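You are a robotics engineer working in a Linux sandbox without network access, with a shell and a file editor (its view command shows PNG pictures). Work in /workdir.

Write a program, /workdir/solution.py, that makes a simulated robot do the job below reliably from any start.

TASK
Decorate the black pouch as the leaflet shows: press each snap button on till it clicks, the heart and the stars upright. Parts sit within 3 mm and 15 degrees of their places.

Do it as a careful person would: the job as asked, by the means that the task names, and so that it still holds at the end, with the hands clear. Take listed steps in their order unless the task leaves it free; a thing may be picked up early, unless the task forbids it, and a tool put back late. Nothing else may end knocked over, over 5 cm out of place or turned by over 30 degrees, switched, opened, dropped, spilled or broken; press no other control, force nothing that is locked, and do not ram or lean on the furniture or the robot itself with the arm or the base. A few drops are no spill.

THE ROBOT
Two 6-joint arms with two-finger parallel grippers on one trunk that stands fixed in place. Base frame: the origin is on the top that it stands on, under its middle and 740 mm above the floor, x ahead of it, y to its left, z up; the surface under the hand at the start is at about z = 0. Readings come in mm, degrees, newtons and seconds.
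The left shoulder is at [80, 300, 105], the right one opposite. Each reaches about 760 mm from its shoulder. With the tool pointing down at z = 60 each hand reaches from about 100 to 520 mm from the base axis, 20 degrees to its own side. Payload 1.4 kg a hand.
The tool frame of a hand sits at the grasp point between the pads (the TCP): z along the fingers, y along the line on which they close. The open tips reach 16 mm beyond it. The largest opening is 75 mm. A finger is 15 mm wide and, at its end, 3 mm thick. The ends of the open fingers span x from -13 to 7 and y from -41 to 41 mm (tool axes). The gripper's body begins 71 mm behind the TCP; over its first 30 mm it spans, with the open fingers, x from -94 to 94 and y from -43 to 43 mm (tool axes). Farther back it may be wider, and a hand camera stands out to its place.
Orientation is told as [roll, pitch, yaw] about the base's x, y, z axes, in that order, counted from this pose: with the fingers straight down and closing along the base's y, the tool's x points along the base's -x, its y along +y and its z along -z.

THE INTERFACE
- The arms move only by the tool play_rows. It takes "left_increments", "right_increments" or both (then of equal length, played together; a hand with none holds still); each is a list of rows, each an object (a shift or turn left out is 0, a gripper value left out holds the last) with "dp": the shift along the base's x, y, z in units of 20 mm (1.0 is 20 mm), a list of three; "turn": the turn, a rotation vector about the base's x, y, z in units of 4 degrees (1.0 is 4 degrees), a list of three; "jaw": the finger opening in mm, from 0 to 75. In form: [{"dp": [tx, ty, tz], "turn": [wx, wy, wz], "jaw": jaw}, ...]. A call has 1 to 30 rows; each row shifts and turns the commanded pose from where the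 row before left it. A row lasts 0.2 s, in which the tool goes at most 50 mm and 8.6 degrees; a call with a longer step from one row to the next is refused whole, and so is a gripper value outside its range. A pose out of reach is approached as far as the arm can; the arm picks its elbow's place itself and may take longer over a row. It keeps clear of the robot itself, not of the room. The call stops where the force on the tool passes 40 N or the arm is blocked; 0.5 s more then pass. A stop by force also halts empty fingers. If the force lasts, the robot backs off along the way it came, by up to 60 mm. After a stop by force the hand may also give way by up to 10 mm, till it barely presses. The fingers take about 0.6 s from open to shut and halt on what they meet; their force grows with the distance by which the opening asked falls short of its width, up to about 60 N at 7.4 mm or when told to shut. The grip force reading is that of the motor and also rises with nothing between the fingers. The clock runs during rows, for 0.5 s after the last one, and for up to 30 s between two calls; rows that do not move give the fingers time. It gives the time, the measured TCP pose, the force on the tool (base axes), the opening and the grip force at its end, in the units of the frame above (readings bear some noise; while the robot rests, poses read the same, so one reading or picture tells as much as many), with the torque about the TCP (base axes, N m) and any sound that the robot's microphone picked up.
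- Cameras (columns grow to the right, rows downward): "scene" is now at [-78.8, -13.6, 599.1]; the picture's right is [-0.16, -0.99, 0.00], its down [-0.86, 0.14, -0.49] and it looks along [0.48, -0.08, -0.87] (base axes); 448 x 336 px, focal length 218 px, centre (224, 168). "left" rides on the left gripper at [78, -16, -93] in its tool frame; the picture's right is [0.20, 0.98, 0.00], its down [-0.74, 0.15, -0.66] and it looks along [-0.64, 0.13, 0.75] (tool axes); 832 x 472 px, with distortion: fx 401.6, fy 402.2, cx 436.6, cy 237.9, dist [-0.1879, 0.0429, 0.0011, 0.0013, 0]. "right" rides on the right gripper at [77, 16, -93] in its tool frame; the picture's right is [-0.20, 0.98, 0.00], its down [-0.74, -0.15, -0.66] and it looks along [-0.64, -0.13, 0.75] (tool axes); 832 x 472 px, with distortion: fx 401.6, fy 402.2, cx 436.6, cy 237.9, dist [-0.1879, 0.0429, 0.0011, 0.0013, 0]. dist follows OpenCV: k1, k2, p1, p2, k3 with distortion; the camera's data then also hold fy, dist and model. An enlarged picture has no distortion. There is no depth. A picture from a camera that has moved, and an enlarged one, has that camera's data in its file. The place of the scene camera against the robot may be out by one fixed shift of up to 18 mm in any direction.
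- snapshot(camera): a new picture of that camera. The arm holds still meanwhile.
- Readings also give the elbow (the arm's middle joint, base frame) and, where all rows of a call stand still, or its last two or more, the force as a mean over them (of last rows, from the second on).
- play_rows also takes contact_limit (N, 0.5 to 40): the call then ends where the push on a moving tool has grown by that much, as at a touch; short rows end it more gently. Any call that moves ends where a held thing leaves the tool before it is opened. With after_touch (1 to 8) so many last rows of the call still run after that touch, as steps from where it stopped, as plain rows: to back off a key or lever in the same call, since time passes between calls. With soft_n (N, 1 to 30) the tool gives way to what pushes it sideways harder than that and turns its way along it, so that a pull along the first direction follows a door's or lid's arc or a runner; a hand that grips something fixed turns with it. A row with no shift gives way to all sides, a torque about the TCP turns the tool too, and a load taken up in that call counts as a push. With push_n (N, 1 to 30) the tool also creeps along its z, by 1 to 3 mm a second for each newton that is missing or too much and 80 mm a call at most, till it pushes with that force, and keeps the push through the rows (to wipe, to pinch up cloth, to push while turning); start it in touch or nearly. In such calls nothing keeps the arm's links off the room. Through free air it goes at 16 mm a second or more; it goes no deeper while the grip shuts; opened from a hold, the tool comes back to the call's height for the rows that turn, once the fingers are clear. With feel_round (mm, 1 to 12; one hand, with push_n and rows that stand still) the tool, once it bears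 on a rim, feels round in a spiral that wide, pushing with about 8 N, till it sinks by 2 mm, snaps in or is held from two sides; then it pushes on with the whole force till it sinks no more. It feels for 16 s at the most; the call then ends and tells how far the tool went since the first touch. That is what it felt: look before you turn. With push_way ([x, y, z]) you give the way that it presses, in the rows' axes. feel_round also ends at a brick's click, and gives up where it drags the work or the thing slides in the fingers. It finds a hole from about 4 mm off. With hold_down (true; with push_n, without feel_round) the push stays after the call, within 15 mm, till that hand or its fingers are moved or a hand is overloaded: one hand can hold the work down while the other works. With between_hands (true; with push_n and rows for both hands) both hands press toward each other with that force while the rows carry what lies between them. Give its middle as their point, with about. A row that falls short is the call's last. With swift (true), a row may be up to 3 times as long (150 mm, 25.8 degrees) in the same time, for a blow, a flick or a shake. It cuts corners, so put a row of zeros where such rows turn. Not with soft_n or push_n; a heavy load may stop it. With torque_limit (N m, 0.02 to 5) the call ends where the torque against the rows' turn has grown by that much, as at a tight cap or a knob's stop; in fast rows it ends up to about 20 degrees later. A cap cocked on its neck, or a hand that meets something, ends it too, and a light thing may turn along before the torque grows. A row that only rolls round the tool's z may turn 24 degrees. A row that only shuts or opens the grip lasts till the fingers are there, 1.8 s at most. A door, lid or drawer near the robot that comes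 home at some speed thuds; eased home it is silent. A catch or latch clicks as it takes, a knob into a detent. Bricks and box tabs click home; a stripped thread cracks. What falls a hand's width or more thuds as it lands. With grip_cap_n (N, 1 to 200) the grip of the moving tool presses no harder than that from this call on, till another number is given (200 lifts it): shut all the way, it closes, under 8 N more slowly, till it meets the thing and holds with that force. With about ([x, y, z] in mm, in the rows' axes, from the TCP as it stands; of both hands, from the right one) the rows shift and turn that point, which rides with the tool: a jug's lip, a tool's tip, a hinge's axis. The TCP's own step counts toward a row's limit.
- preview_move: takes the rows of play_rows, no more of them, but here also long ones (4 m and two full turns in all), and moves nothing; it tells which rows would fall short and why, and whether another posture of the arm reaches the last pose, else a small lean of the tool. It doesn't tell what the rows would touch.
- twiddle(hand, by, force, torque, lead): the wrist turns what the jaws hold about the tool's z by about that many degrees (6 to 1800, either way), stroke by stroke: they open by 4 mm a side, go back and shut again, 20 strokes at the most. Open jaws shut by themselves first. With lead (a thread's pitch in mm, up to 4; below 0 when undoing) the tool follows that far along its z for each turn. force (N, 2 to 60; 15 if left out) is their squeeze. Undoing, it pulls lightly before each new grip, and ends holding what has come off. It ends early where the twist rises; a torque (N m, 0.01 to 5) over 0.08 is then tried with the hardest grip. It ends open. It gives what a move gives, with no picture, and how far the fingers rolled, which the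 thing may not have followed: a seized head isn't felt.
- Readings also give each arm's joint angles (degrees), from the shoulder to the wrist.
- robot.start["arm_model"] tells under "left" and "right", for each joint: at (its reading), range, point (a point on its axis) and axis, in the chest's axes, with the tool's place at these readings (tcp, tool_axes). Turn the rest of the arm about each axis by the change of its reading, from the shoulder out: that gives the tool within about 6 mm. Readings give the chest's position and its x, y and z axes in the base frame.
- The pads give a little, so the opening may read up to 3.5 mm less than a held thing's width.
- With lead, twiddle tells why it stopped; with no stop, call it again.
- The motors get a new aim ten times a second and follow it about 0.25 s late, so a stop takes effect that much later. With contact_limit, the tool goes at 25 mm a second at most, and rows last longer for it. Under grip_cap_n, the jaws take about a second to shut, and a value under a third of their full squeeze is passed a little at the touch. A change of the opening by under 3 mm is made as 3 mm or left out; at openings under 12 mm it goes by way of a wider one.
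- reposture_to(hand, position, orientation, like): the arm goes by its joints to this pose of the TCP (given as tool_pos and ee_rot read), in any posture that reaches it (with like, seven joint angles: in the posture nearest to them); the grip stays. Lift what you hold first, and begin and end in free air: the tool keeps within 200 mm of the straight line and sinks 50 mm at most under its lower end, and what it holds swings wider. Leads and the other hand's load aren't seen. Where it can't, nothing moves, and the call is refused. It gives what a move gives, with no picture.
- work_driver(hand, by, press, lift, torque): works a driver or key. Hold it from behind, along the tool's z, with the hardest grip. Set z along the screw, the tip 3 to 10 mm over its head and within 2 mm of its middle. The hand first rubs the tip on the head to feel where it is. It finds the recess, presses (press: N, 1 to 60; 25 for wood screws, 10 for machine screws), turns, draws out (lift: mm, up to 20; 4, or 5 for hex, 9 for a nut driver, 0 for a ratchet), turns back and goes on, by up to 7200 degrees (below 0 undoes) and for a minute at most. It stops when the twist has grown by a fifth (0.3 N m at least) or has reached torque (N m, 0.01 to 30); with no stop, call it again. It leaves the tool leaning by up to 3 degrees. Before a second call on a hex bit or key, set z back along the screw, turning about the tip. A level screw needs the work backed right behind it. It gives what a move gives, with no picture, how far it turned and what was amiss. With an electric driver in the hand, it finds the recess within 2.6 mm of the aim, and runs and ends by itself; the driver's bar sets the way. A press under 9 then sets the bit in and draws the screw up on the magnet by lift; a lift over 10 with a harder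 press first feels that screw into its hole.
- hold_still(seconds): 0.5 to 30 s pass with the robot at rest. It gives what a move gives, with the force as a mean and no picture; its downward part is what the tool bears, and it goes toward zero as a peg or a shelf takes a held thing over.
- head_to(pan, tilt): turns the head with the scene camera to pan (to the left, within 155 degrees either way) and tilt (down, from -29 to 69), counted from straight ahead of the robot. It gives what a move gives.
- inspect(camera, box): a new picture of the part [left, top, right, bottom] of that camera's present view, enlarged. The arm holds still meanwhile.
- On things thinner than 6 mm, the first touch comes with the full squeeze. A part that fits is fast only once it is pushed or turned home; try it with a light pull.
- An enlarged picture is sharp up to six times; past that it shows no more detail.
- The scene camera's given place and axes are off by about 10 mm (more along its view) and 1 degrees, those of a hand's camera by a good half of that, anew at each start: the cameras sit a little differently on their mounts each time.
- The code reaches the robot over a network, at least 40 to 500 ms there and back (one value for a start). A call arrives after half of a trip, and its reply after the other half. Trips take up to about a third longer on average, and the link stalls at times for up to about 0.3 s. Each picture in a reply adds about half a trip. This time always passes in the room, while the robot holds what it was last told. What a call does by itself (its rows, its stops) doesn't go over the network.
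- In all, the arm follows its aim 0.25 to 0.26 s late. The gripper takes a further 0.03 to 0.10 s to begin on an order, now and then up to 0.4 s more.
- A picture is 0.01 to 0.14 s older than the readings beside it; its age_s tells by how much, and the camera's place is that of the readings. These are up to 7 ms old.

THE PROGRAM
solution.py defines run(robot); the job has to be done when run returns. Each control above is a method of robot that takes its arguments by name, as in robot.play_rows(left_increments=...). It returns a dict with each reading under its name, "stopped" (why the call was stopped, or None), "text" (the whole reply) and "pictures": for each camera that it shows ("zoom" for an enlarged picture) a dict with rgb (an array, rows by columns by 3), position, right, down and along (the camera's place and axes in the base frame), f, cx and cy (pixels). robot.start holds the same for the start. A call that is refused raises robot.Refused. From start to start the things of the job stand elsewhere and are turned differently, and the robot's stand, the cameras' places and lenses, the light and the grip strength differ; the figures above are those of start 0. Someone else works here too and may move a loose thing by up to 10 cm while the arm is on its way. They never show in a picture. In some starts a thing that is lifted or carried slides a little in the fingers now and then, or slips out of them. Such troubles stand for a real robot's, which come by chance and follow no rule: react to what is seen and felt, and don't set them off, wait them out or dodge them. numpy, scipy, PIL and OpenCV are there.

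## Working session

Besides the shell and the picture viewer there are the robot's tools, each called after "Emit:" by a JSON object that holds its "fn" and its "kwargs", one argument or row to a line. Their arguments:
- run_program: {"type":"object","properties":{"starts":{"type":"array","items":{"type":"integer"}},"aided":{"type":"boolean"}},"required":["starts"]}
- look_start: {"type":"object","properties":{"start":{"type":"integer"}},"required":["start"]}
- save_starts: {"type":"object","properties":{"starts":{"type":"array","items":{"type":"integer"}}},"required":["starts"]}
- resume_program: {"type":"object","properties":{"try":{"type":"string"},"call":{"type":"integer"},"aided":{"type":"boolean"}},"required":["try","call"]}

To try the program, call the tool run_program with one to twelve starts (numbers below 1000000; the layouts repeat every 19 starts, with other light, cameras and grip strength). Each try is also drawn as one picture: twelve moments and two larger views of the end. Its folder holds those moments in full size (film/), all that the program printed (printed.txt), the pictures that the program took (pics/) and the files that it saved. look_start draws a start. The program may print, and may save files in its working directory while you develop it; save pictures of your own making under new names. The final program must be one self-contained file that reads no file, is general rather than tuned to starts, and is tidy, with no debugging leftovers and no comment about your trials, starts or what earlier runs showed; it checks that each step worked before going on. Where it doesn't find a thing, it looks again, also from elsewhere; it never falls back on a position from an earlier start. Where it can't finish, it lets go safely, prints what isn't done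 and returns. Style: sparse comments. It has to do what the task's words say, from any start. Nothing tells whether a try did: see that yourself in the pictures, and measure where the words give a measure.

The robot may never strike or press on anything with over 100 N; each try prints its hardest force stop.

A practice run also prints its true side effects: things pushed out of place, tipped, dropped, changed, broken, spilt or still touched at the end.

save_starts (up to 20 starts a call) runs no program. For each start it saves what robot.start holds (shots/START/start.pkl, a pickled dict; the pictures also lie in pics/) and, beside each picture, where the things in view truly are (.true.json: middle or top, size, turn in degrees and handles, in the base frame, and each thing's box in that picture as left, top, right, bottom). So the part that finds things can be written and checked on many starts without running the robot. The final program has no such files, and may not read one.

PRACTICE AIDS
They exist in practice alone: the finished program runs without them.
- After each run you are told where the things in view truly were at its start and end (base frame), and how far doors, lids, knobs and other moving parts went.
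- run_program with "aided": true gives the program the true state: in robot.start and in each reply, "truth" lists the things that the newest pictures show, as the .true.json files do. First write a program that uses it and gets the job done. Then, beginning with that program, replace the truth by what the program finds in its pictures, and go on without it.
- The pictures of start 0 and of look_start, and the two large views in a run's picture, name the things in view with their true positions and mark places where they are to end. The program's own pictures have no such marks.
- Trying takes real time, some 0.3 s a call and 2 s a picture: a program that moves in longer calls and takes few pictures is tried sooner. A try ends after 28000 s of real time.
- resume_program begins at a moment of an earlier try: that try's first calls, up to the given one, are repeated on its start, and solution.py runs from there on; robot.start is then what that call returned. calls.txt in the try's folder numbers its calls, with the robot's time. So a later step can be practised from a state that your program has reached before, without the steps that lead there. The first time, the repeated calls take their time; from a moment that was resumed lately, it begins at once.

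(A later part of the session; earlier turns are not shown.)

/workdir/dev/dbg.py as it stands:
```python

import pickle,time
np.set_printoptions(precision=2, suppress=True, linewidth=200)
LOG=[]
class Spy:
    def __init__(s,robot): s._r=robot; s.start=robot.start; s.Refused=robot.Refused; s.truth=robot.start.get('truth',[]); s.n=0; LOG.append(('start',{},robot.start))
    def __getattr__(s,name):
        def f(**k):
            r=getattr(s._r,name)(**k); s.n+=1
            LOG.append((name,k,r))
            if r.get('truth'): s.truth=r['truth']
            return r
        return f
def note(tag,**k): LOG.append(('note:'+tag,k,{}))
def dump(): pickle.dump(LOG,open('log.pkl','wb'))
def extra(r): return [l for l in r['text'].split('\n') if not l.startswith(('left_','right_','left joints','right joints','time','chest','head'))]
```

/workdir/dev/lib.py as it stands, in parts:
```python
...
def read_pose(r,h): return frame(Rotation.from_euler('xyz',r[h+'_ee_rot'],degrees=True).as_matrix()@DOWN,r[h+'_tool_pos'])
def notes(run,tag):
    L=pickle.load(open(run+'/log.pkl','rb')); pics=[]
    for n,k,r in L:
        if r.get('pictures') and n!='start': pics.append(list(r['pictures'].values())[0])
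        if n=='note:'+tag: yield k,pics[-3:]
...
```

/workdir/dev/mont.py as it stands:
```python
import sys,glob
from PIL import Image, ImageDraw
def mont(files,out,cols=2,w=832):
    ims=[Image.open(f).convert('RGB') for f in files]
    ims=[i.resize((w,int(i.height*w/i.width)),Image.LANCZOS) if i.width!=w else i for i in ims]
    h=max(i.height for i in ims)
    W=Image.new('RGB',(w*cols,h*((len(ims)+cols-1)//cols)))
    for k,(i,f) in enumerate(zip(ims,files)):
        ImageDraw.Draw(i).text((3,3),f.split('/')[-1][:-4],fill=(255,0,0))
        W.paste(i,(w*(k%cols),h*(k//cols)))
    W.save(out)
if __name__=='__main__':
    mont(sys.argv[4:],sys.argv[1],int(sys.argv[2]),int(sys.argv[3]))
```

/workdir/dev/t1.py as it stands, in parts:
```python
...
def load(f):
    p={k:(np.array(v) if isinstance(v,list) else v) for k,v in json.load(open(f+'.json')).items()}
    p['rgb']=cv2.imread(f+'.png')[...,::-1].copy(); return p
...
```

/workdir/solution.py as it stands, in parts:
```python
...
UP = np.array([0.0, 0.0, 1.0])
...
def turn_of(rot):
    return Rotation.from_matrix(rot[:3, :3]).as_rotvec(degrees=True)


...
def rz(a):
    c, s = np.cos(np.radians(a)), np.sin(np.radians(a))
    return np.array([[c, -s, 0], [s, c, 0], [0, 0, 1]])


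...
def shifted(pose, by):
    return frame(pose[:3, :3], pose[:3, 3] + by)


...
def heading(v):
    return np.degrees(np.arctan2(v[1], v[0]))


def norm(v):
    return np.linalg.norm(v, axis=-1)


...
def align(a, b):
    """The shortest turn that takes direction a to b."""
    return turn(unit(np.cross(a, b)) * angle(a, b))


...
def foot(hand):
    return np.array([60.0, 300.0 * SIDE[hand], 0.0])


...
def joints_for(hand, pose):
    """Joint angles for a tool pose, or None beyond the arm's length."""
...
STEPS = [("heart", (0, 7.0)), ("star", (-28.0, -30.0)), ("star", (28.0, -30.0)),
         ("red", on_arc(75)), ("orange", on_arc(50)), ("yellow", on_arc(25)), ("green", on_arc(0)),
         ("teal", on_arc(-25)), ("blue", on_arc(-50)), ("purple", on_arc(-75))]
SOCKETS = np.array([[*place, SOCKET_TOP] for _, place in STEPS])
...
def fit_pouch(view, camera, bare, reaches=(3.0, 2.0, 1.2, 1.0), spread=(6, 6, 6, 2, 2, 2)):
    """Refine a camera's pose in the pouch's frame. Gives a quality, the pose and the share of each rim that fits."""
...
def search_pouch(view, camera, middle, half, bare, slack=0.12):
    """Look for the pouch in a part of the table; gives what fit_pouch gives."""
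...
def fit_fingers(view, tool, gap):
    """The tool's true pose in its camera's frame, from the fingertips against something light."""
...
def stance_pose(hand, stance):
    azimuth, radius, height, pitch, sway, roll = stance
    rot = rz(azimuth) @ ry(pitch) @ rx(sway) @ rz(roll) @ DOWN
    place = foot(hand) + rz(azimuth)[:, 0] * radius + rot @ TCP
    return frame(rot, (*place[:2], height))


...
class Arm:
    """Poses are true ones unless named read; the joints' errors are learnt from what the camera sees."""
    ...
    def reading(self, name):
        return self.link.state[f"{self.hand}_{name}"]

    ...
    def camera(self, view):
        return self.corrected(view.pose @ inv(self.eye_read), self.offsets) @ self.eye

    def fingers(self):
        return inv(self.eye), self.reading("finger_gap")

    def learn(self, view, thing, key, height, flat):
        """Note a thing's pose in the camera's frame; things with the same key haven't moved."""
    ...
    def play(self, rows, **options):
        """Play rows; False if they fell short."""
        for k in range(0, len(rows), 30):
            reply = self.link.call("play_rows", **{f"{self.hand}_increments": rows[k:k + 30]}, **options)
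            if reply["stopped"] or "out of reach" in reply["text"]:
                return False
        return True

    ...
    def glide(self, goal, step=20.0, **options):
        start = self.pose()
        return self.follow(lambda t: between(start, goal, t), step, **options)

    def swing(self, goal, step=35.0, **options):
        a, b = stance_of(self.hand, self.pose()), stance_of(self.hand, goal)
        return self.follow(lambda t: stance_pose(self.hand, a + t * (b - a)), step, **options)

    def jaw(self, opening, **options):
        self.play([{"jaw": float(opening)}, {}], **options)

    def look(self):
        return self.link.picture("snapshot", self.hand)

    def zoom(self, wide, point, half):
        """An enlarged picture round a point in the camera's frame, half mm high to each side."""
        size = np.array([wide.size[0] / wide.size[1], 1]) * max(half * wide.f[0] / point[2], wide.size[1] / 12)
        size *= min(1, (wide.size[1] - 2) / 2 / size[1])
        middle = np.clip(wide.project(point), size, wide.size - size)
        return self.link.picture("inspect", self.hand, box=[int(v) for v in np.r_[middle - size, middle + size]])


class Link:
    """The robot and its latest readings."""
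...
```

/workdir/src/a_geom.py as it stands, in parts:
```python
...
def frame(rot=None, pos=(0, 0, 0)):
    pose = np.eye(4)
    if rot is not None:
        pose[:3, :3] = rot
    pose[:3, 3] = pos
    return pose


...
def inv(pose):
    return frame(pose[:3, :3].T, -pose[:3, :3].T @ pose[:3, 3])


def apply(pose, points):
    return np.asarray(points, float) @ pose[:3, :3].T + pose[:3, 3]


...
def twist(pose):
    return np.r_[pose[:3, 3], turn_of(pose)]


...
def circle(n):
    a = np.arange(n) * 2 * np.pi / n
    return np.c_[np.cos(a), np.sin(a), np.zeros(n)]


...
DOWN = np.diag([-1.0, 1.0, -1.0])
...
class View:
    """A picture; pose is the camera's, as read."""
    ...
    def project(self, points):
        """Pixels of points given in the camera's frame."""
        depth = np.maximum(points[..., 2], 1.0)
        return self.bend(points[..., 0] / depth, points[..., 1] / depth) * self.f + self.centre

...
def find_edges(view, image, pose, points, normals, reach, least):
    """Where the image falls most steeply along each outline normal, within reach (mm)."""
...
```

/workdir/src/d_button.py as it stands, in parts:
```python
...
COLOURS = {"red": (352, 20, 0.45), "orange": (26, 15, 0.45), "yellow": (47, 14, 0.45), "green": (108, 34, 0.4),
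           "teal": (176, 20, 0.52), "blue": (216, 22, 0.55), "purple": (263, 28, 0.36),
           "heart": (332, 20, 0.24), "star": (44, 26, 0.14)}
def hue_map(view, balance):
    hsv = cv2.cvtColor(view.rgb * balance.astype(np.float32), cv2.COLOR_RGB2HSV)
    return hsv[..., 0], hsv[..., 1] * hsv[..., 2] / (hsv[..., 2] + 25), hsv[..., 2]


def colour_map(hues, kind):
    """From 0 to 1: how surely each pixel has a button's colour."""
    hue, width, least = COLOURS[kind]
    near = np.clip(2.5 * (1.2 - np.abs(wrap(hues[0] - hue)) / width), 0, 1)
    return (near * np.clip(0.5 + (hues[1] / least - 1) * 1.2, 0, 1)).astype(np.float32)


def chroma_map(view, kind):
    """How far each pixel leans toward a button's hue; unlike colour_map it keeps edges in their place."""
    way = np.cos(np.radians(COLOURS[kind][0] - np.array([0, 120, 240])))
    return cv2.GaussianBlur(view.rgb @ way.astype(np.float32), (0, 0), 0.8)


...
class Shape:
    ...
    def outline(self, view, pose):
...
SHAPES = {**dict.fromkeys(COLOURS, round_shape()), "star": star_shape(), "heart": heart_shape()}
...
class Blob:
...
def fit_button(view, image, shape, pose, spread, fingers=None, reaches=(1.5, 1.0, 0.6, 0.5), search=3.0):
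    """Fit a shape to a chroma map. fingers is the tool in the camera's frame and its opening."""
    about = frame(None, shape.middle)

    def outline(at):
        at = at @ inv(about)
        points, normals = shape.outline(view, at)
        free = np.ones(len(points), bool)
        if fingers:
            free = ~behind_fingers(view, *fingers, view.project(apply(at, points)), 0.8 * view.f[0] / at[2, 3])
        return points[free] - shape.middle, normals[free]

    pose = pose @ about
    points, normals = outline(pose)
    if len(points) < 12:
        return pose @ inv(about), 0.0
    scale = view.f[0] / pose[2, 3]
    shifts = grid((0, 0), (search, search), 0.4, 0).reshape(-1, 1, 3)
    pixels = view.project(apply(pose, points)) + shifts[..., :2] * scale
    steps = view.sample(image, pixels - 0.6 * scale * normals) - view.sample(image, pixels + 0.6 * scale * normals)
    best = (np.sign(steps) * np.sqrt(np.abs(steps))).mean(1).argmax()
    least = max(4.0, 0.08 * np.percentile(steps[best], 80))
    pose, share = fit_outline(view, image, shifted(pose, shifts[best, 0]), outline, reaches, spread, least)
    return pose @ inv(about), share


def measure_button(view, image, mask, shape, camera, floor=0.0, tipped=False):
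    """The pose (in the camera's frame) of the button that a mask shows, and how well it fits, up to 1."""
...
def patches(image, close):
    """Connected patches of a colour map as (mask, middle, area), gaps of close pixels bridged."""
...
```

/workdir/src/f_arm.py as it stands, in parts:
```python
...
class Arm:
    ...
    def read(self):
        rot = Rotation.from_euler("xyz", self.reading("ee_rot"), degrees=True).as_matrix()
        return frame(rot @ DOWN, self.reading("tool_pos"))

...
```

View /workdir/pics/a.png

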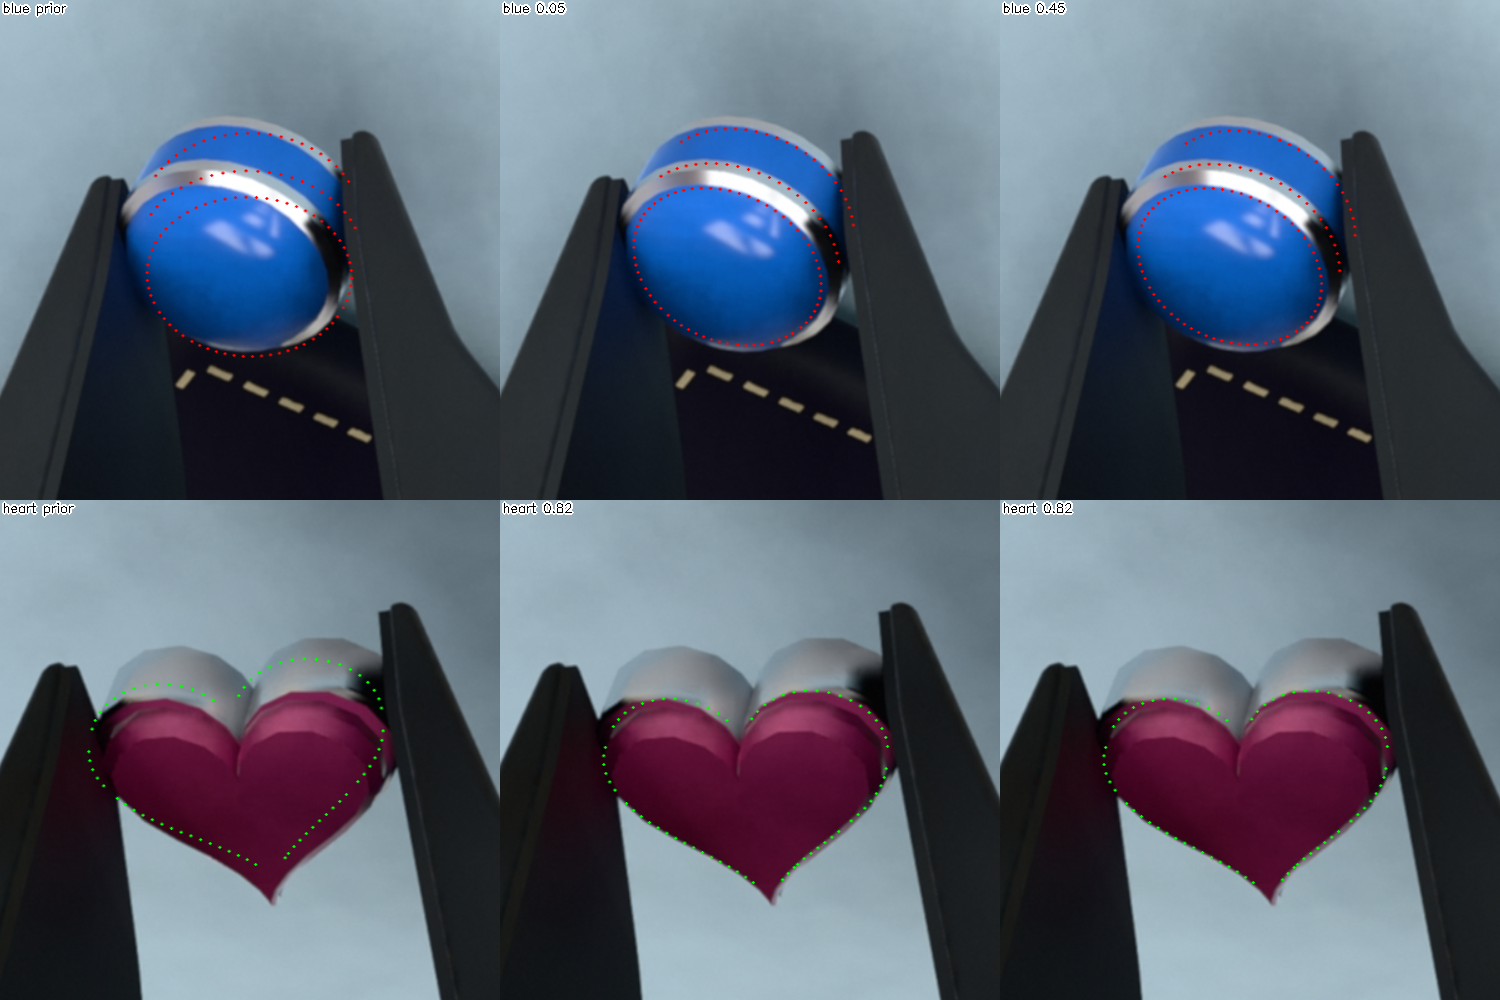

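```bash
cd /workdir && cat > dev/t8.py <<'E'
exec(open('dev/lib.py').read())
ims=[]
for k,pics in notes('runs/011_start5','fit'):
    if k['fingers'] and k['kind']=='blue':
        v=View(pics[-1]); kind=k['kind']; tool=k['fingers'][0]; S=SHAPES[kind]; print(v.f,v.centre,v.size)
        p0=tool@frame(DOWN,(-1,0,20)); im=chroma_map(v,kind)
        pose,q=fit_button(v,im,S,p0,[9,9,9,30,30,30],k['fingers'],reaches=(3,3,3,2,2,1,1,.6,.5),search=4); print(q,twist(inv(p0)@pose))
        pts,n=S.outline(v,pose); f,seen,sc=find_edges(v,im,pose,pts,n,1.5,4)
        print(((f-v.project(apply(pose,pts)))*n).sum(1)/sc)
        o=np.dstack([np.clip(im*1.3,0,255)]*3).astype(np.uint8); o=cv2.resize(o,None,fx=2,fy=2)
        for a in f[seen]: cv2.circle(o,(int(a[0]*2),int(a[1]*2)),2,(0,0,255),-1)
        cv2.imwrite('pics/a.png',o[200:900,500:1200])
E
python3 dev/t8.py
```

```text
[1148.5 1148.5] [470.9 298.3] [832 474]
0.44761904761904764 [  4.15   0.46  -5.64  16.85  -0.17 -26.7 ]
[ 0.62  0.22  0.05  0.15  0.1   0.17  0.47  0.55  0.51  0.39  0.3   0.28  0.27  0.26  0.29  0.35  0.42  0.48  0.59  0.59  0.6   0.56  0.51  0.46  0.35  0.28  0.18  0.16  0.17  0.14  0.17  0.11  0.09
  0.11  0.09  0.16  0.17  0.27  0.35  0.42  0.52  0.54  0.65  0.72  0.84  0.92  1.    1.08  1.14  0.97  0.84  0.03  0.07 -0.31  0.35  0.45  0.57  0.69  0.76  0.79  0.79  0.76  0.75  0.54 -0.99 -1.02
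 -0.96 -0.75 -0.48 -0.07  0.21  0.19  0.14  0.16  0.11  0.15  0.14  0.17  0.22  0.23  0.31  0.36  0.43  0.54  0.59  0.74  0.83  0.97 -0.36 -0.43 -0.4  -0.4  -0.38 -0.29 -0.33 -0.34 -0.32 -0.3  -0.24
 -0.27 -0.23 -0.24 -0.25 -0.25 -0.33 -0.33 -0.4  -0.48 -0.53 -0.68 -0.74 -0.85]
```

View /workdir/pics/a.png

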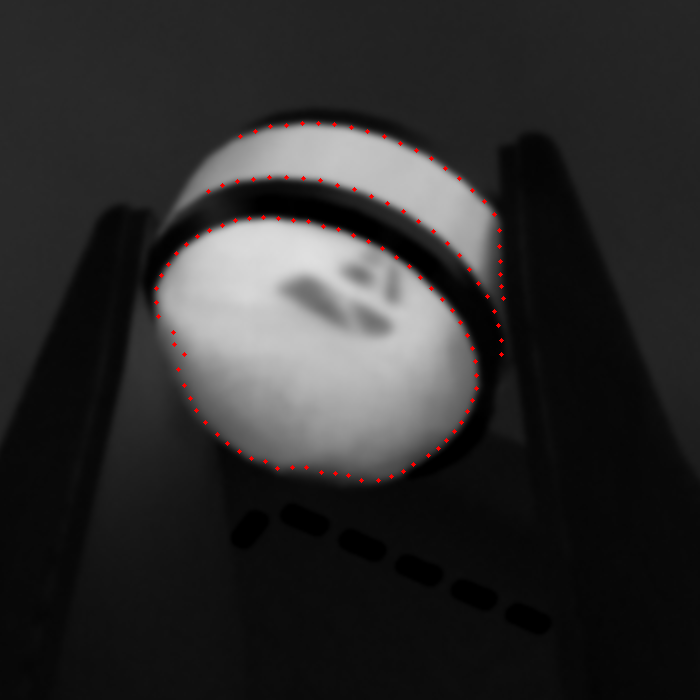

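```bash
cd /workdir && python3 - <<'E'
s=open('src/d_button.py').read()
s=s.replace('''    pose = pose @ about
''','''    pose = pose @ about
    spread = np.r_[spread[:5], spread[5] if shape.period else 0.01]
''')
open('src/d_button.py','w').write(s)
E
python3 dev/t8.py | head -2
cat > dev/e6.py <<'E'
def home_in(arm, goal, near=0.3, tries=4):
    for k in range(tries):
        here=arm.pose()
        if norm(here[:3,3]-goal[:3,3])<near and norm(turn_of(goal@inv(here)))<0.5: break
        arm.glide(goal,rest=1)
def see(arm,P,kinds):
    w=arm.look(); z=arm.zoom(w,apply(inv(arm.camera(w)),P),24); hues=hue_map(z,arm.balance); best=None
    for kind in kinds:
        im=colour_map(hues,kind)
        for m,c,a in patches(im,25):
            if best is None or a>best[0]: best=(a,kind,im,m)
            break
    a,kind,im,m=best
    pose,q=measure_button(z,chroma_map(z,kind),m,SHAPES[kind],arm.camera(z))
    note('fit',kind=kind,pose=pose,q=q,balance=arm.balance,cam=arm.camera(z),h=arm.hand,fingers=None)
    return kind,z,pose,q
def inhand(arm,w,kind,held,spread=(3,3,3,10,10,10),search=4):
    z=arm.zoom(w,apply(inv(arm.eye)@held,(0,0,8)),22)
    pose,q=fit_button(z,chroma_map(z,kind),SHAPES[kind],inv(arm.eye)@held,spread,arm.fingers(),reaches=(2.5,2,1.5,1,.6,.5),search=search); note('fit',kind=kind,pose=pose,q=q,balance=arm.balance,cam=arm.camera(z),h=arm.hand,fingers=arm.fingers())
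    print('  inhand %.2f'%q,twist(inv(held)@arm.eye@pose)); return arm.eye@pose
def run(robot):
    robot=Spy(robot); link=Link(robot)
    T=robot.truth; h='right'
    def near(name,p): return np.array(min([t for t in T if t['name'].startswith(name)],key=lambda t:norm(np.array(t['centre'][:2])-p))['centre'])
    def st(tag): print(' ',tag,link.state['time'],arm.pose()[:3,3].round(1),'F',arm.reading('wrist_force'),'gap',arm.reading('finger_gap'),extra(link.state))
    try:
        arm=Arm(link,h)
        arm.swing(stance_pose(h,[0,260,70,0,0,0]))
        w=arm.look(); z=arm.zoom(w,inv(arm.eye)[:3,3]+inv(arm.eye)[:3,2]*8,32)
        tool,q=fit_fingers(z,inv(arm.eye_read),arm.reading('finger_gap')); arm.eye=inv(tool)
        c=near('leather',[0,0]); az=heading(c-foot(h))
        bare=list(range(10)); pouch=frame(None,c)
        for roll in (-40,40,0):
            arm.swing(frame(rz(az+roll)@DOWN,c*[1,1,0]+[0,0,70]+rz(az+roll)[:,0]*10)); w=arm.look()
            q,cam,rims=search_pouch(w,arm.camera(w),c[:2],(150,150),bare); arm.learn(w,inv(cam),'pouch',0,True); pouch=arm.camera(w)@inv(cam)
        for n,(name,p,off) in enumerate((('round',(209,-152),0),('heart',(423,-228),0),('round',(416,-150),2.5),('star',(411,-7),0),('round',(411,-58),1.5))):
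            P=near(name,p)+(pouch[:3,3]-c)*[1,1,0]; az=heading(P-foot(h)); R=rz(az)@DOWN
            arm.swing(frame(R,P*[1,1,0]+[0,0,50]-R[:,0]*5),jaw=45)
            kinds=list(COLOURS)[:7] if name=='round' else [name]
            kind,z,pose,q=see(arm,P,kinds); B=arm.camera(z)@pose; k=[s[0] for s in STEPS].index(kind); S=frame(None,SOCKETS[k])
            print(kind,round(q,2),twist(B))
            if name=='round': G=frame(R,B[:3,3]+UP*20+R[:,0]*-1)
            else:
                if name=='heart': opts=[(0,frame(rz(a)@DOWN,(0,5,20))) for a in (90,-90)]
                else: opts=[(s,rz(s)) for s in range(0,360,72)]; opts=[(s,frame(rz(a)@DOWN,(0,0,20))) for s in range(0,360,72) for a in (0,180)]
                def cost(o):
                    a,b=joints_for(h,B@frame(rz(o[0]))@o[1]),joints_for(h,pouch@S@o[1]); return 999 if a is None or b is None else max(abs(a[5]),abs(b[5]))
                o=min(opts,key=cost); print(' roll',cost(o)); B=B@frame(rz(o[0])); G=B@o[1]
                if cost(o)>116: S=S@frame(rz(25))
            rel=inv(B)@G
            arm.glide(G@frame(None,(0,0,-18)),jaw=SHAPES[kind].period and 42 or 34)
            for up in (4,0,0):
                w=arm.look(); held=inhand(arm,w,kind,inv(arm.pose())@B,(3,3,3,1.5,1.5,3)); B=arm.pose()@held
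                home_in(arm,B@rel@frame(None,(0,0,-up)))
            arm.jaw(0); st('shut')
            arm.glide(shifted(arm.pose(),UP*30))
            held=inhand(arm,arm.look(),kind,inv(rel))
            if name=='round':
                az=heading(apply(pouch,SOCKETS[k])-foot(h)); R=rz(az)@DOWN; R=align(R@held[:3,2],UP)@R
                S[:3,:3]=pouch[:3,:3].T@R@held[:3,:3]
            arm.swing(shifted(pouch@S@inv(held),UP*30))
            for up in (10,3):
                w=arm.look(); q,cam,rims=fit_pouch(w,inv(pouch)@arm.camera(w),bare)
                if q<2.5: q,cam,rims=search_pouch(w,arm.camera(w),pouch[:2,3],(130,130),bare)
                arm.learn(w,inv(cam),'pouch',0,True); pouch=arm.camera(w)@inv(cam)
                home_in(arm,shifted(pouch@S@inv(held),UP*up+[off,0,0]))
            def rel_now(tag):
                w=arm.look(); q,cam,rims=fit_pouch(w,inv(pouch)@arm.camera(w),bare); now=inhand(arm,w,kind,held,search=2); print('  rel',tag,round(q,1),twist(inv(S)@cam@inv(arm.eye)@held),twist(inv(S)@cam@inv(arm.eye)@now)[:3])
            rel_now('hover'); st('hover')
            if off: arm.play([{}]*3,push_n=20,push_way=[0,0,-1],feel_round=4)
            else: arm.play([{}]*10,push_n=20,push_way=[0,0,-1])
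            st('push'); rel_now('push')
            arm.play([{'dp':[0,0,.05]}]*3+[{}]*2); st('unload')
            arm.jaw(arm.reading('finger_gap')+10); st('open')
            arm.glide(shifted(arm.pose(),UP*25)); bare.remove(k)
            w=arm.look(); q,cam,rims=fit_pouch(w,inv(pouch)@arm.camera(w),bare); z=arm.zoom(w,apply(inv(cam),SOCKETS[k]),22)
            pose,q=fit_button(z,chroma_map(z,kind),SHAPES[kind],inv(cam)@shifted(S,-UP*3),[3,3,3,6,6,6]); print('  seated',round(q,2),twist(inv(S)@cam@pose))
    finally: dump()
E
cat src/[a-w]_*.py dev/dbg.py dev/e6.py > solution.py
```

```text
[1148.5 1148.5] [470.9 298.3] [832 474]
0.9108910891089109 [-0.33  1.15 -0.17 14.98 -3.33  0.  ]
```

Emit:
{"fn": "run_program", "kwargs": {
  "starts": [5],
  "aided": true
}}

```text
start 5: the program crashed; ended at 111 s after 127 calls; force stops 0; side effects: sp orange is still touched; picture: runs/012_start5/film.png
truly, at the start (base frame, mm): leather pouch middle [305.0, -40.0, 7.0], turned -90.0 degrees; round snap button middle [180.0, 17.0, 8.0], turned 18.0 degrees; star snap button middle [411.0, -7.0, 6.0], turned 50.0 degrees; round snap button middle [411.0, -58.0, 8.0], turned 132.0 degrees; round snap button middle [210.0, 279.0, 8.0], turned 152.0 degrees; round snap button middle [81.0, 111.0, 8.0], turned 132.0 degrees; round snap button middle [416.0, -150.0, 8.0], turned 22.0 degrees; round snap button middle [209.0, -152.0, 8.0], turned 116.0 degrees; heart snap button middle [423.0, -228.0, 7.0], turned 61.0 degrees; star snap button middle [83.0, -134.0, 6.0], turned 127.0 degrees; round snap button middle [161.0, -33.0, 8.0], turned -36.0 degrees; spare snap button middle [318.0, -260.0, 17.0], turned -90.0 degrees; spare snap button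 middle [318.0, 224.0, 17.0], turned -90.0 degrees; button board middle [295.0, -260.0, 6.0], turned -90.0 degrees; button board middle [295.0, 180.0, 6.0], turned -90.0 degrees; leaflet middle [567.0, -14.0, 133.0], turned -90.0 degrees
truly, at the end (base frame, mm): leather pouch middle [340.0, -82.0, 7.0], turned -86.0 degrees; round snap button middle [180.0, 17.0, 8.0], turned 18.0 degrees; star snap button middle [411.0, -7.0, 6.0], turned 51.0 degrees; round snap button middle [414.0, -59.0, 5.0], turned 135.0 degrees; round snap button middle [210.0, 279.0, 8.0], turned 152.0 degrees; round snap button middle [81.0, 111.0, 8.0], turned 132.0 degrees; round snap button middle [421.0, -151.0, 8.0], turned 33.0 degrees; round snap button middle [359.0, -141.0, 24.0], turned 21.0 degrees; heart snap button middle [423.0, -228.0, 7.0], turned 61.0 degrees; star snap button middle [83.0, -134.0, 6.0], turned 127.0 degrees; round snap button middle [161.0, -33.0, 8.0], turned -36.0 degrees; spare snap button middle [318.0, 224.0, 17.0], turned -90.0 degrees; spare snap button middle [319.0, -261.0, 17.0], turned -90.0 degrees; button board middle [296.0, -262.0, 6.0], turned -90.0 degrees; button board middle [295.0, 180.0, 6.0], turned -90.0 degrees; leaflet middle [568.0, -14.0, 133.0], turned -90.0 degrees
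0.07 -2.11  2.16]
  hover 40.3 [333.  -97.7  35.2] F [0.3, 0.3, -0.1] gap 18.5 []
  push 43.3 [333.5 -97.8  30.5] F [1.0, 2.0, 17.4] gap 18.5 []
  inhand 0.95 [-0.36 -0.37  0.61 -1.08 -0.05 -0.  ]
  rel push 5.7 [ 0.28 -1.7  -1.78  0.62 -0.77 -0.1 ] [-0.09 -2.07 -1.18]
  unload 45.2 [333.4 -97.9  30.6] F [0.1, 1.9, 15.0] gap 18.5 []
  open 46.5 [332.9 -98.7  19.9] F [-2.2, -0.8, 7.7] gap 28.3 []
  seated 1.0 [ 1.36  1.06 -3.12  0.9  -2.18  0.  ]
heart 0.92 [ 435.73 -228.     -4.57  -15.21   -5.61   60.7 ]
 roll 128.8861315381194
  inhand 0.71 [ 1.45 -9.37 -2.02 -0.03 -4.51  0.62]
  inhand 0.94 [-0.39 -2.17  4.57 -0.94  1.31  0.36]
  inhand 0.94 [ 0.35 -0.25  0.59 -0.39  0.17  0.01]
  shut 67.3 [ 423.4 -213.3   27. ] F [-2.2, -0.5, 0.7] gap 0.0 []
  inhand 0.26 [  0.17   2.46   5.47  11.14 -27.67   9.72]
  inhand 0.00 [-1.84 -0.79 -0.09  0.    0.    0.  ]
  rel hover 7.3 [-0.4   0.89  3.59 -0.16 -0.01  0.16] [-2.24  0.1   3.5 ]
  hover 82.9 [349.7 -67.4  29.6] F [-1.5, -0.7, -0.4] gap 0.0 []
  push 85.9 [349.4 -66.7  20. ] F [6.2, -2.3, 14.8] gap 0.0 []
  inhand 0.00 [-0.64  2.34  1.46  0.    0.    0.  ]
  rel push 6.9 [-0.58  1.15 -3.48 -0.36  3.54 -2.18] [-1.04  3.52 -2.01]
  unload 87.8 [349.4 -66.7  20.1] F [5.7, -1.8, 13.7] gap 0.0 []
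  open 89.1 [348.7 -62.4  22.8] F [3.1, -2.0, 13.7] gap 9.6 []
  seated 0.0 [ 1.15 -2.9  -5.02  0.    0.    0.  ]
orange 0.84 [ 435.08 -149.1    -7.5     1.41  -16.23   -0.  ]
  inhand 1.00 [ 0.7   3.55  0.6  -0.15 -4.12  0.  ]
  inhand 0.67 [ 0.88  0.12 -0.42  1.35 -1.36 -0.  ]
  inhand 0.71 [ 0.23 -1.13 -0.43  0.89 -0.46 -0.  ]
  shut 108.9 [ 443.4 -157.8   15.2] F [-1.4, -1.7, 11.9] gap 0.0 []
  inhand 0.15 [ -1.36  -1.52   2.39 -25.33 -12.25  -0.  ]
Traceback (most recent call last):
  File "solution.py", line 892, in run
    arm.swing(shifted(pouch@S@inv(held),UP*30))
    ~~~~~~~~~^^^^^^^^^^^^^^^^^^^^^^^^^^^^^^^^^^
  File "solution.py", line 785, in swing
    a, b = stance_of(self.hand, self.pose()), stance_of(self.hand, goal)
                                              ~~~~~~~~~^^^^^^^^^^^^^^^^^
  File "solution.py", line 690, in stance_of
    return np.array([q[0], norm(root[:2]), pose[2, 3], q[1:4].sum() - 180, q[4], q[5]])
                     ~^^^
TypeError: 'NoneType' object is not subscriptable
```

```bash
cd /workdir && head -12 runs/012_start5/printed.txt; python3 dev/mont.py pics/a.png 5 380 $(ls runs/012_start5/pics/*zoom*.png)
```

```text
blue 0.91 [ 219.33 -147.67   -1.05    1.14   -2.58   -0.  ]
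  inhand 1.00 [ 0.39  1.7   0.08  0.17 -0.35  0.  ]
  inhand 0.97 [-0.91 -0.01 -0.06  0.08 -0.02  0.  ]
  inhand 0.96 [-0.24  0.61 -0.25  0.1   0.12  0.  ]
  shut 28.1 [ 218.5 -144.5   18.4] F [-0.9, -0.8, 0.8] gap 18.5 []
  inhand 0.95 [-2.43  2.78 -0.24  3.84  0.48  0.  ]
  inhand 0.96 [-0.18 -0.34  0.38 -1.14 -0.35 -0.  ]
  rel hover 6.2 [ 0.25 -1.77  1.78 -0.2  -0.02 -0.09] [ 0.07 -2.11  2.16]
  hover 40.3 [333.  -97.7  35.2] F [0.3, 0.3, -0.1] gap 18.5 []
  push 43.3 [333.5 -97.8  30.5] F [1.0, 2.0, 17.4] gap 18.5 []
  inhand 0.95 [-0.36 -0.37  0.61 -1.08 -0.05 -0.  ]
  rel push 5.7 [ 0.28 -1.7  -1.78  0.62 -0.77 -0.1 ] [-0.09 -2.07 -1.18]
```

View /workdir/pics/a.png

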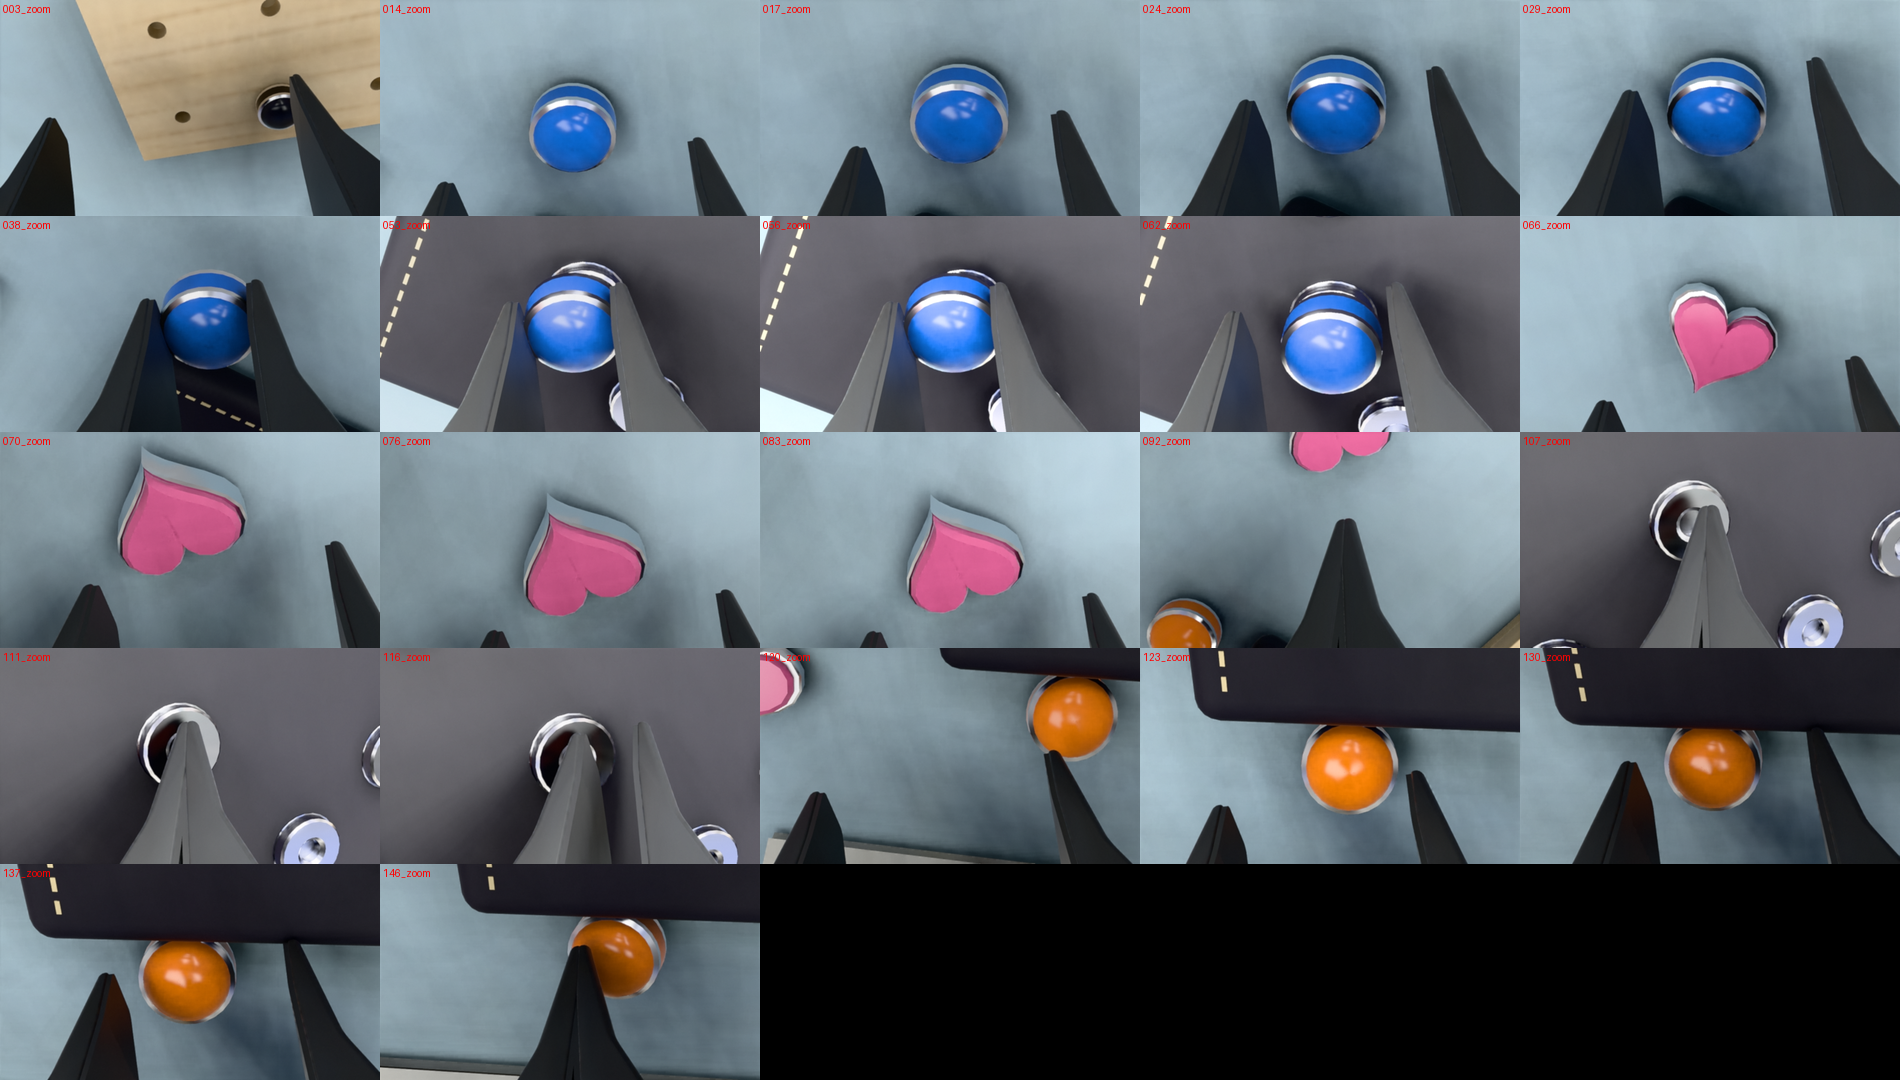

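```bash
cd /workdir && cat > dev/t10.py <<'E'
exec(open('dev/lib.py').read())
L=pickle.load(open(sys.argv[1]+'/log.pkl','rb')); h='right'; n=0; last=L[0][2]
a,b=int(sys.argv[2]),int(sys.argv[3])
for name,k,r in L[1:]:
    if name.startswith('note'): continue
    n+=1
    if name=='play_rows':
        rows=k.get(h+'_increments',[]); d=sum(np.array(x.get('dp',[0,0,0]))*20 for x in rows); t=sum(np.array(x.get('turn',[0,0,0]))*4 for x in rows)
        A,B=read_pose(last,h),read_pose(r,h)
        if a<=n<=b: print(n,len(rows),'cmd',d.round(1),t.round(1),'got',(B-A)[:3,3].round(1),turn_of(B@inv(A)).round(1),'dq',(joints_for(h,B)-joints_for(h,A)).round(2),'F',r[h+'_wrist_force'],{x:y for x,y in k.items() if 'incr' not in x} or '')
        if 'push_n' in k and a<=n<=b: print(r['text'], r.keys())
        last=r
    elif a<=n<=b: print(n,name)
E
python3 dev/t10.py runs/012_start5 15 62
```

```text
15 inspect
16 2 cmd [  0.2   1.2 -14.3] [-0.  -0.3  0.6] got [  0.6   1.  -13.8] [ 0.1 -0.4  0.3] dq [ 0.25  1.04  2.24 -3.68 -0.2   0.05] F [0.6, -0.7, 0.0] 
17 2 cmd [-0.4  0.2 -0.5] [-0.2  0.1  0.3] got [-1.  -0.8 -2. ] [-0.4  0.4  0.1] dq [ 0.05  0.5   0.12 -0.02 -0.01  0.04] F [0.3, -1.0, 0.1] 
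18 2 cmd [0.6 1.  1.5] [ 0.3 -0.3  0.2] got [0.5 1.  0.6] [ 0.2 -0.2  0.3] dq [ 0.14 -0.13 -0.09 -0.08 -0.    0.16] F [0.6, 0.2, -0.3] 
19 2 cmd [ 0.1 -0.   0.9] [ 0.  -0.1 -0.1] got [ 0.2 -0.1  0.4] [0. 0. 0.] dq [-0.05 -0.02 -0.08  0.1  -0.    0.05] F [-0.4, -0.2, 0.2] 
20 snapshot
21 inspect
22 2 cmd [-0.9  0.1 -3.6] [ 0.1 -0.1 -0.1] got [-0.2  0.7 -2. ] [ 0.2 -0.2 -0.1] dq [ 0.12 -0.03  0.46 -0.73  0.01 -0.22] F [0.5, 1.0, 0.1] 
23 2 cmd [-0.7 -0.6 -1.6] [-0.1  0.1 -0. ] got [-0.7 -0.5 -1.5] [-0.1  0.1  0. ] dq [ 0.03  0.06  0.33 -0.29 -0.   -0.03] F [1.2, 0.7, 0.3] 
24 snapshot
25 inspect
26 2 cmd [-0.2  0.5 -0.3] [ 0.1  0.2 -0. ] got [0. 0. 0.] [0. 0. 0.] dq [0. 0. 0. 0. 0. 0.] F [0.1, -0.2, -0.3] 
27 2 cmd [-0.2  0.5 -0.3] [ 0.1  0.2 -0. ] got [-0.4  0.1 -0.5] [ 0.  -0.   0.1] dq [ 0.1   0.    0.12 -0.12 -0.    0.  ] F [0.7, 0.5, 0.8] 
28 2 cmd [0.2 0.4 0.2] [ 0.1  0.2 -0.1] got [-0.5  0.2  0. ] [ 0.1  0.4 -0.2] dq [-0.12  0.16 -0.11  0.16  0.3  -0.08] F [-1.9, -2.2, -0.4] 
29 2 cmd [0.7 0.2 0.2] [ 0.  -0.2  0.1] got [ 0.   0.6 -0.3] [ 0.1  0.1 -0. ] dq [ 0.03  0.12 -0.05 -0.07  0.1  -0.03] F [-0.2, -0.9, 0.0] 
30 2 cmd [0 0 0] [0 0 0] got [ 0.  -0.1  0.2] [-0.1  0.1  0. ] dq [-0.02  0.06 -0.09  0.13 -0.    0.02] F [-0.9, -0.8, 0.8] 
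31 3 cmd [-0.4 -0.4 29.7] [-0.  0.  0.] got [ 0.6 -0.4 28.2] [ 0.2 -0.2  0. ] dq [-0.16 -2.64 -4.29  6.63 -0.    0.16] F [-0.7, -1.1, -1.3] 
32 snapshot
33 inspect
34 7 cmd [112.8  48.6  23.5] [-5.4  2.5 -7.3] got [112.   50.   25.6] [-5.   2.2 -7.2] dq [ -6.55  28.76 -40.46  16.68  -2.29  -0.85] F [-1.3, -0.8, 0.0] 
35 snapshot
36 3 cmd [  1.   -1.1 -22.3] [-0.7  0.7 -0.1] got [  1.9  -0.9 -19.7] [-0.8  0.7 -0.1] dq [-0.21  1.83  2.06 -2.9  -0.22  0.11] F [0.0, 0.0, 0.2] 
37 2 cmd [-0.9 -0.2 -2.6] [ 0. -0.  0.] got [-0.8 -0.6 -3.3] [-0.1  0.1 -0. ] dq [ 0.    0.01  0.78 -0.69 -0.   -0.  ] F [-0.3, 0.2, 0.4] 
38 2 cmd [-0.1  0.4  0.7] [ 0.1 -0.1  0. ] got [-0.3  0.1  0.1] [0.  0.  0.1] dq [ 0.06 -0.05  0.05 -0.   -0.01  0.04] F [-0.6, -0.4, 0.6] 
39 2 cmd [0.2 0.3 0.6] [ 0.1 -0.1 -0.1] got [ 0.1 -0.1 -0.2] [-0.  -0.  -0.1] dq [-0.04  0.02  0.02 -0.04  0.01 -0.06] F [-1.3, -1.1, 0.4] 
40 snapshot
41 2 cmd [ 0.   0.8 -6.5] [ 0.2 -0.1  0.1] got [ 0.4  1.2 -5.7] [ 0.1 -0.1  0.1] dq [ 0.12  0.39  0.69 -1.18  0.   -0.02] F [-1.0, 0.3, 0.5] 
42 2 cmd [-0.4 -0.4 -0.8] [ 0.1  0.  -0. ] got [-0.1 -0.2 -0.7] [ 0.1 -0.1  0. ] dq [-0.01 -0.11  0.3  -0.29 -0.    0.01] F [0.4, 0.4, 0.0] 
43 2 cmd [-0.3 -0.2 -0.1] [ 0.   0.1 -0. ] got [ 0.   0.  -0.1] [0. 0. 0.] dq [ 0.    0.    0.02 -0.02  0.    0.  ] F [0.4, 0.6, -0.2] 
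44 2 cmd [-0.3 -0.2 -0. ] [ 0.   0.1 -0. ] got [-0.7  0.  -1.3] [-0.1  0.1  0.1] dq [ 0.08  0.03  0.28 -0.22 -0.    0.02] F [0.3, 0.3, -0.1] 
45 snapshot
46 inspect
47 10 cmd [0 0 0] [0 0 0] got [ 0.4 -0.1 -5.2] [ 0.8 -1.  -0.2] dq [-0.08 -0.92  2.23 -2.6   0.02 -0.11] F [1.0, 2.0, 17.4] {'push_n': 20, 'push_way': [0, 0, -1]}
time: 43.3
left_tool_pos: [396.9, 297.0, 112.0]
left_ee_rot: [-0.2, 1.4, 0.1]
left_wrist_force: [-0.1, -0.3, -0.4]
left_mean force: [-0.07, 0.25, 0.19]
left_wrist_torque: [-0.04, -0.01, 0.02]
left_finger_gap: 74.9
left_gripper_force: 0.1
left_joint angles: [0.3, 25.8, 0.0, 76.0, 79.6, 89.7, 0.4]
left_elbow: [195.0, 299.1, 342.9]
right_tool_pos: [317.7, -107.8, 42.7]
right_ee_rot: [-1.9, 6.6, 37.9]
right_wrist_force: [1.0, 2.0, 17.4]
right_mean force: [2.12, 2.2, 13.27]
right_wrist_torque: [0.07, -0.09, -0.01]
right_finger_gap: 18.5
right_gripper_force: 51.4
right_joint angles: [37.7, 28.9, 0.0, 88.5, 69.1, 91.9, -0.2]
right_elbow: [176.9, -210.0, 336.1]
right joints allow a turn about the tool's z of: [120.0, -120.0]
chest position: [0.1, 0.2, 105.0]
chest axes: [[1.0, 0.0, 0.0002], [0.0, 1.0, -0.0001], [-0.0002, 0.0001, 1.0]]
head pan, tilt: [1.2, 62.1] dict_keys(['stopped', 'text', 'time', 'left_tool_pos', 'left_ee_rot', 'left_wrist_force', 'left_mean force', 'left_wrist_torque', 'left_finger_gap', 'left_gripper_force', 'left_joint angles', 'left_elbow', 'right_tool_pos', 'right_ee_rot', 'right_wrist_force', 'right_mean force', 'right_wrist_torque', 'right_finger_gap', 'right_gripper_force', 'right_joint angles', 'right_elbow', "right joints allow a turn about the tool's z of", 'chest position', 'chest axes', 'head pan, tilt', 'truth', 'pictures'])
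48 snapshot
49 inspect
50 5 cmd [0. 0. 3.] [0 0 0] got [-0.1 -0.2  0.1] [ 0.1 -0.2 -0. ] dq [-0.01 -0.24  0.28 -0.24 -0.    0.01] F [0.1, 1.9, 15.0] 
51 2 cmd [0 0 0] [0 0 0] got [ -0.4  -0.6 -10.6] [ 0.1  0.3 -0. ] dq [-0.16  0.65  1.55 -2.    0.28  0.16] F [-2.2, -0.8, 7.7] 
52 3 cmd [-0.4 -0.3 24.9] [ 0. -0. -0.] got [-0.2 -0.3  9.6] [-0.4  0.6  0.1] dq [ 0.    0.04 -2.1   2.76 -0.02  0.1 ] F [-1.7, -1.1, 0.6] 
53 snapshot
54 inspect
55 8 cmd [  96.1 -117.6   20.5] [  3.6  -3.4 -25.9] got [  95.6 -115.5   18.7] [  3.5  -3.2 -25.8] dq [-25.51   4.28 -12.12   3.55   1.84  -0.19] F [-1.2, -0.4, 0.2] 
56 snapshot
57 inspect
58 22 cmd [ -6.2   0.1 -26.3] [-12.9   8.1 139.2] got [ -5.4  -1.2 -26.1] [-11.6   7.7 129.1] dq [ 12.66 -19.36  37.   -23.17 -13.99 117.35] F [1.2, 0.6, 0.3] 
59 snapshot
60 inspect
61 3 cmd [ 10.   -5.  -14.2] [ 3.1 -1.9 11.8] got [ 0.  -0.1  0. ] [0. 0. 0.] dq [-0.02 -0.01  0.01 -0.01  0.    0.02] F [2.1, 0.7, -0.5] 
62 3 cmd [ 10.   -4.9 -14.2] [ 3.1 -1.9 11.8] got [-0.2  0.8 -0.1] [-0.   0.   0.1] dq [ 0.14  0.01  0.01 -0.01 -0.   -0.04] F [1.5, 0.1, 1.1] 
```

```bash
cd /workdir && sed -n 40,50p runs/012_start5/calls.txt | cut -c1-150; cat > dev/e7.py <<'E'
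def run(robot):
    robot=Spy(robot); h='right'
    def go(tag,rows,**k):
        r=robot.play_rows(right_increments=rows,**k); print(tag,r['time'],r['right_tool_pos'],r['right_ee_rot'],'F',r['right_wrist_force'],r.get('right_mean force'),r['right_finger_gap'],extra(r)); return r
    go('still',[{}])
    go('feel',[{}]*3,push_n=20,push_way=[0,0,-1],feel_round=4)
    go('unload',[{}]*12,push_n=1,push_way=[0,0,-1])
    go('open',[{'jaw':30},{}])
    go('up',[{'dp':[0,0,.5]}]*3+[{}])
    robot.snapshot(camera=h); dump()
E
cat src/a_*.py dev/dbg.py dev/e7.py > solution.py
```

```text
40 36.2 s snapshot
41 37.3 s play_rows
42 38.3 s play_rows
43 39.3 s play_rows
44 40.3 s play_rows
45 40.4 s snapshot
46 40.6 s inspect
47 43.3 s play_rows
48 43.4 s snapshot
49 43.5 s inspect
50 45.2 s play_rows
```

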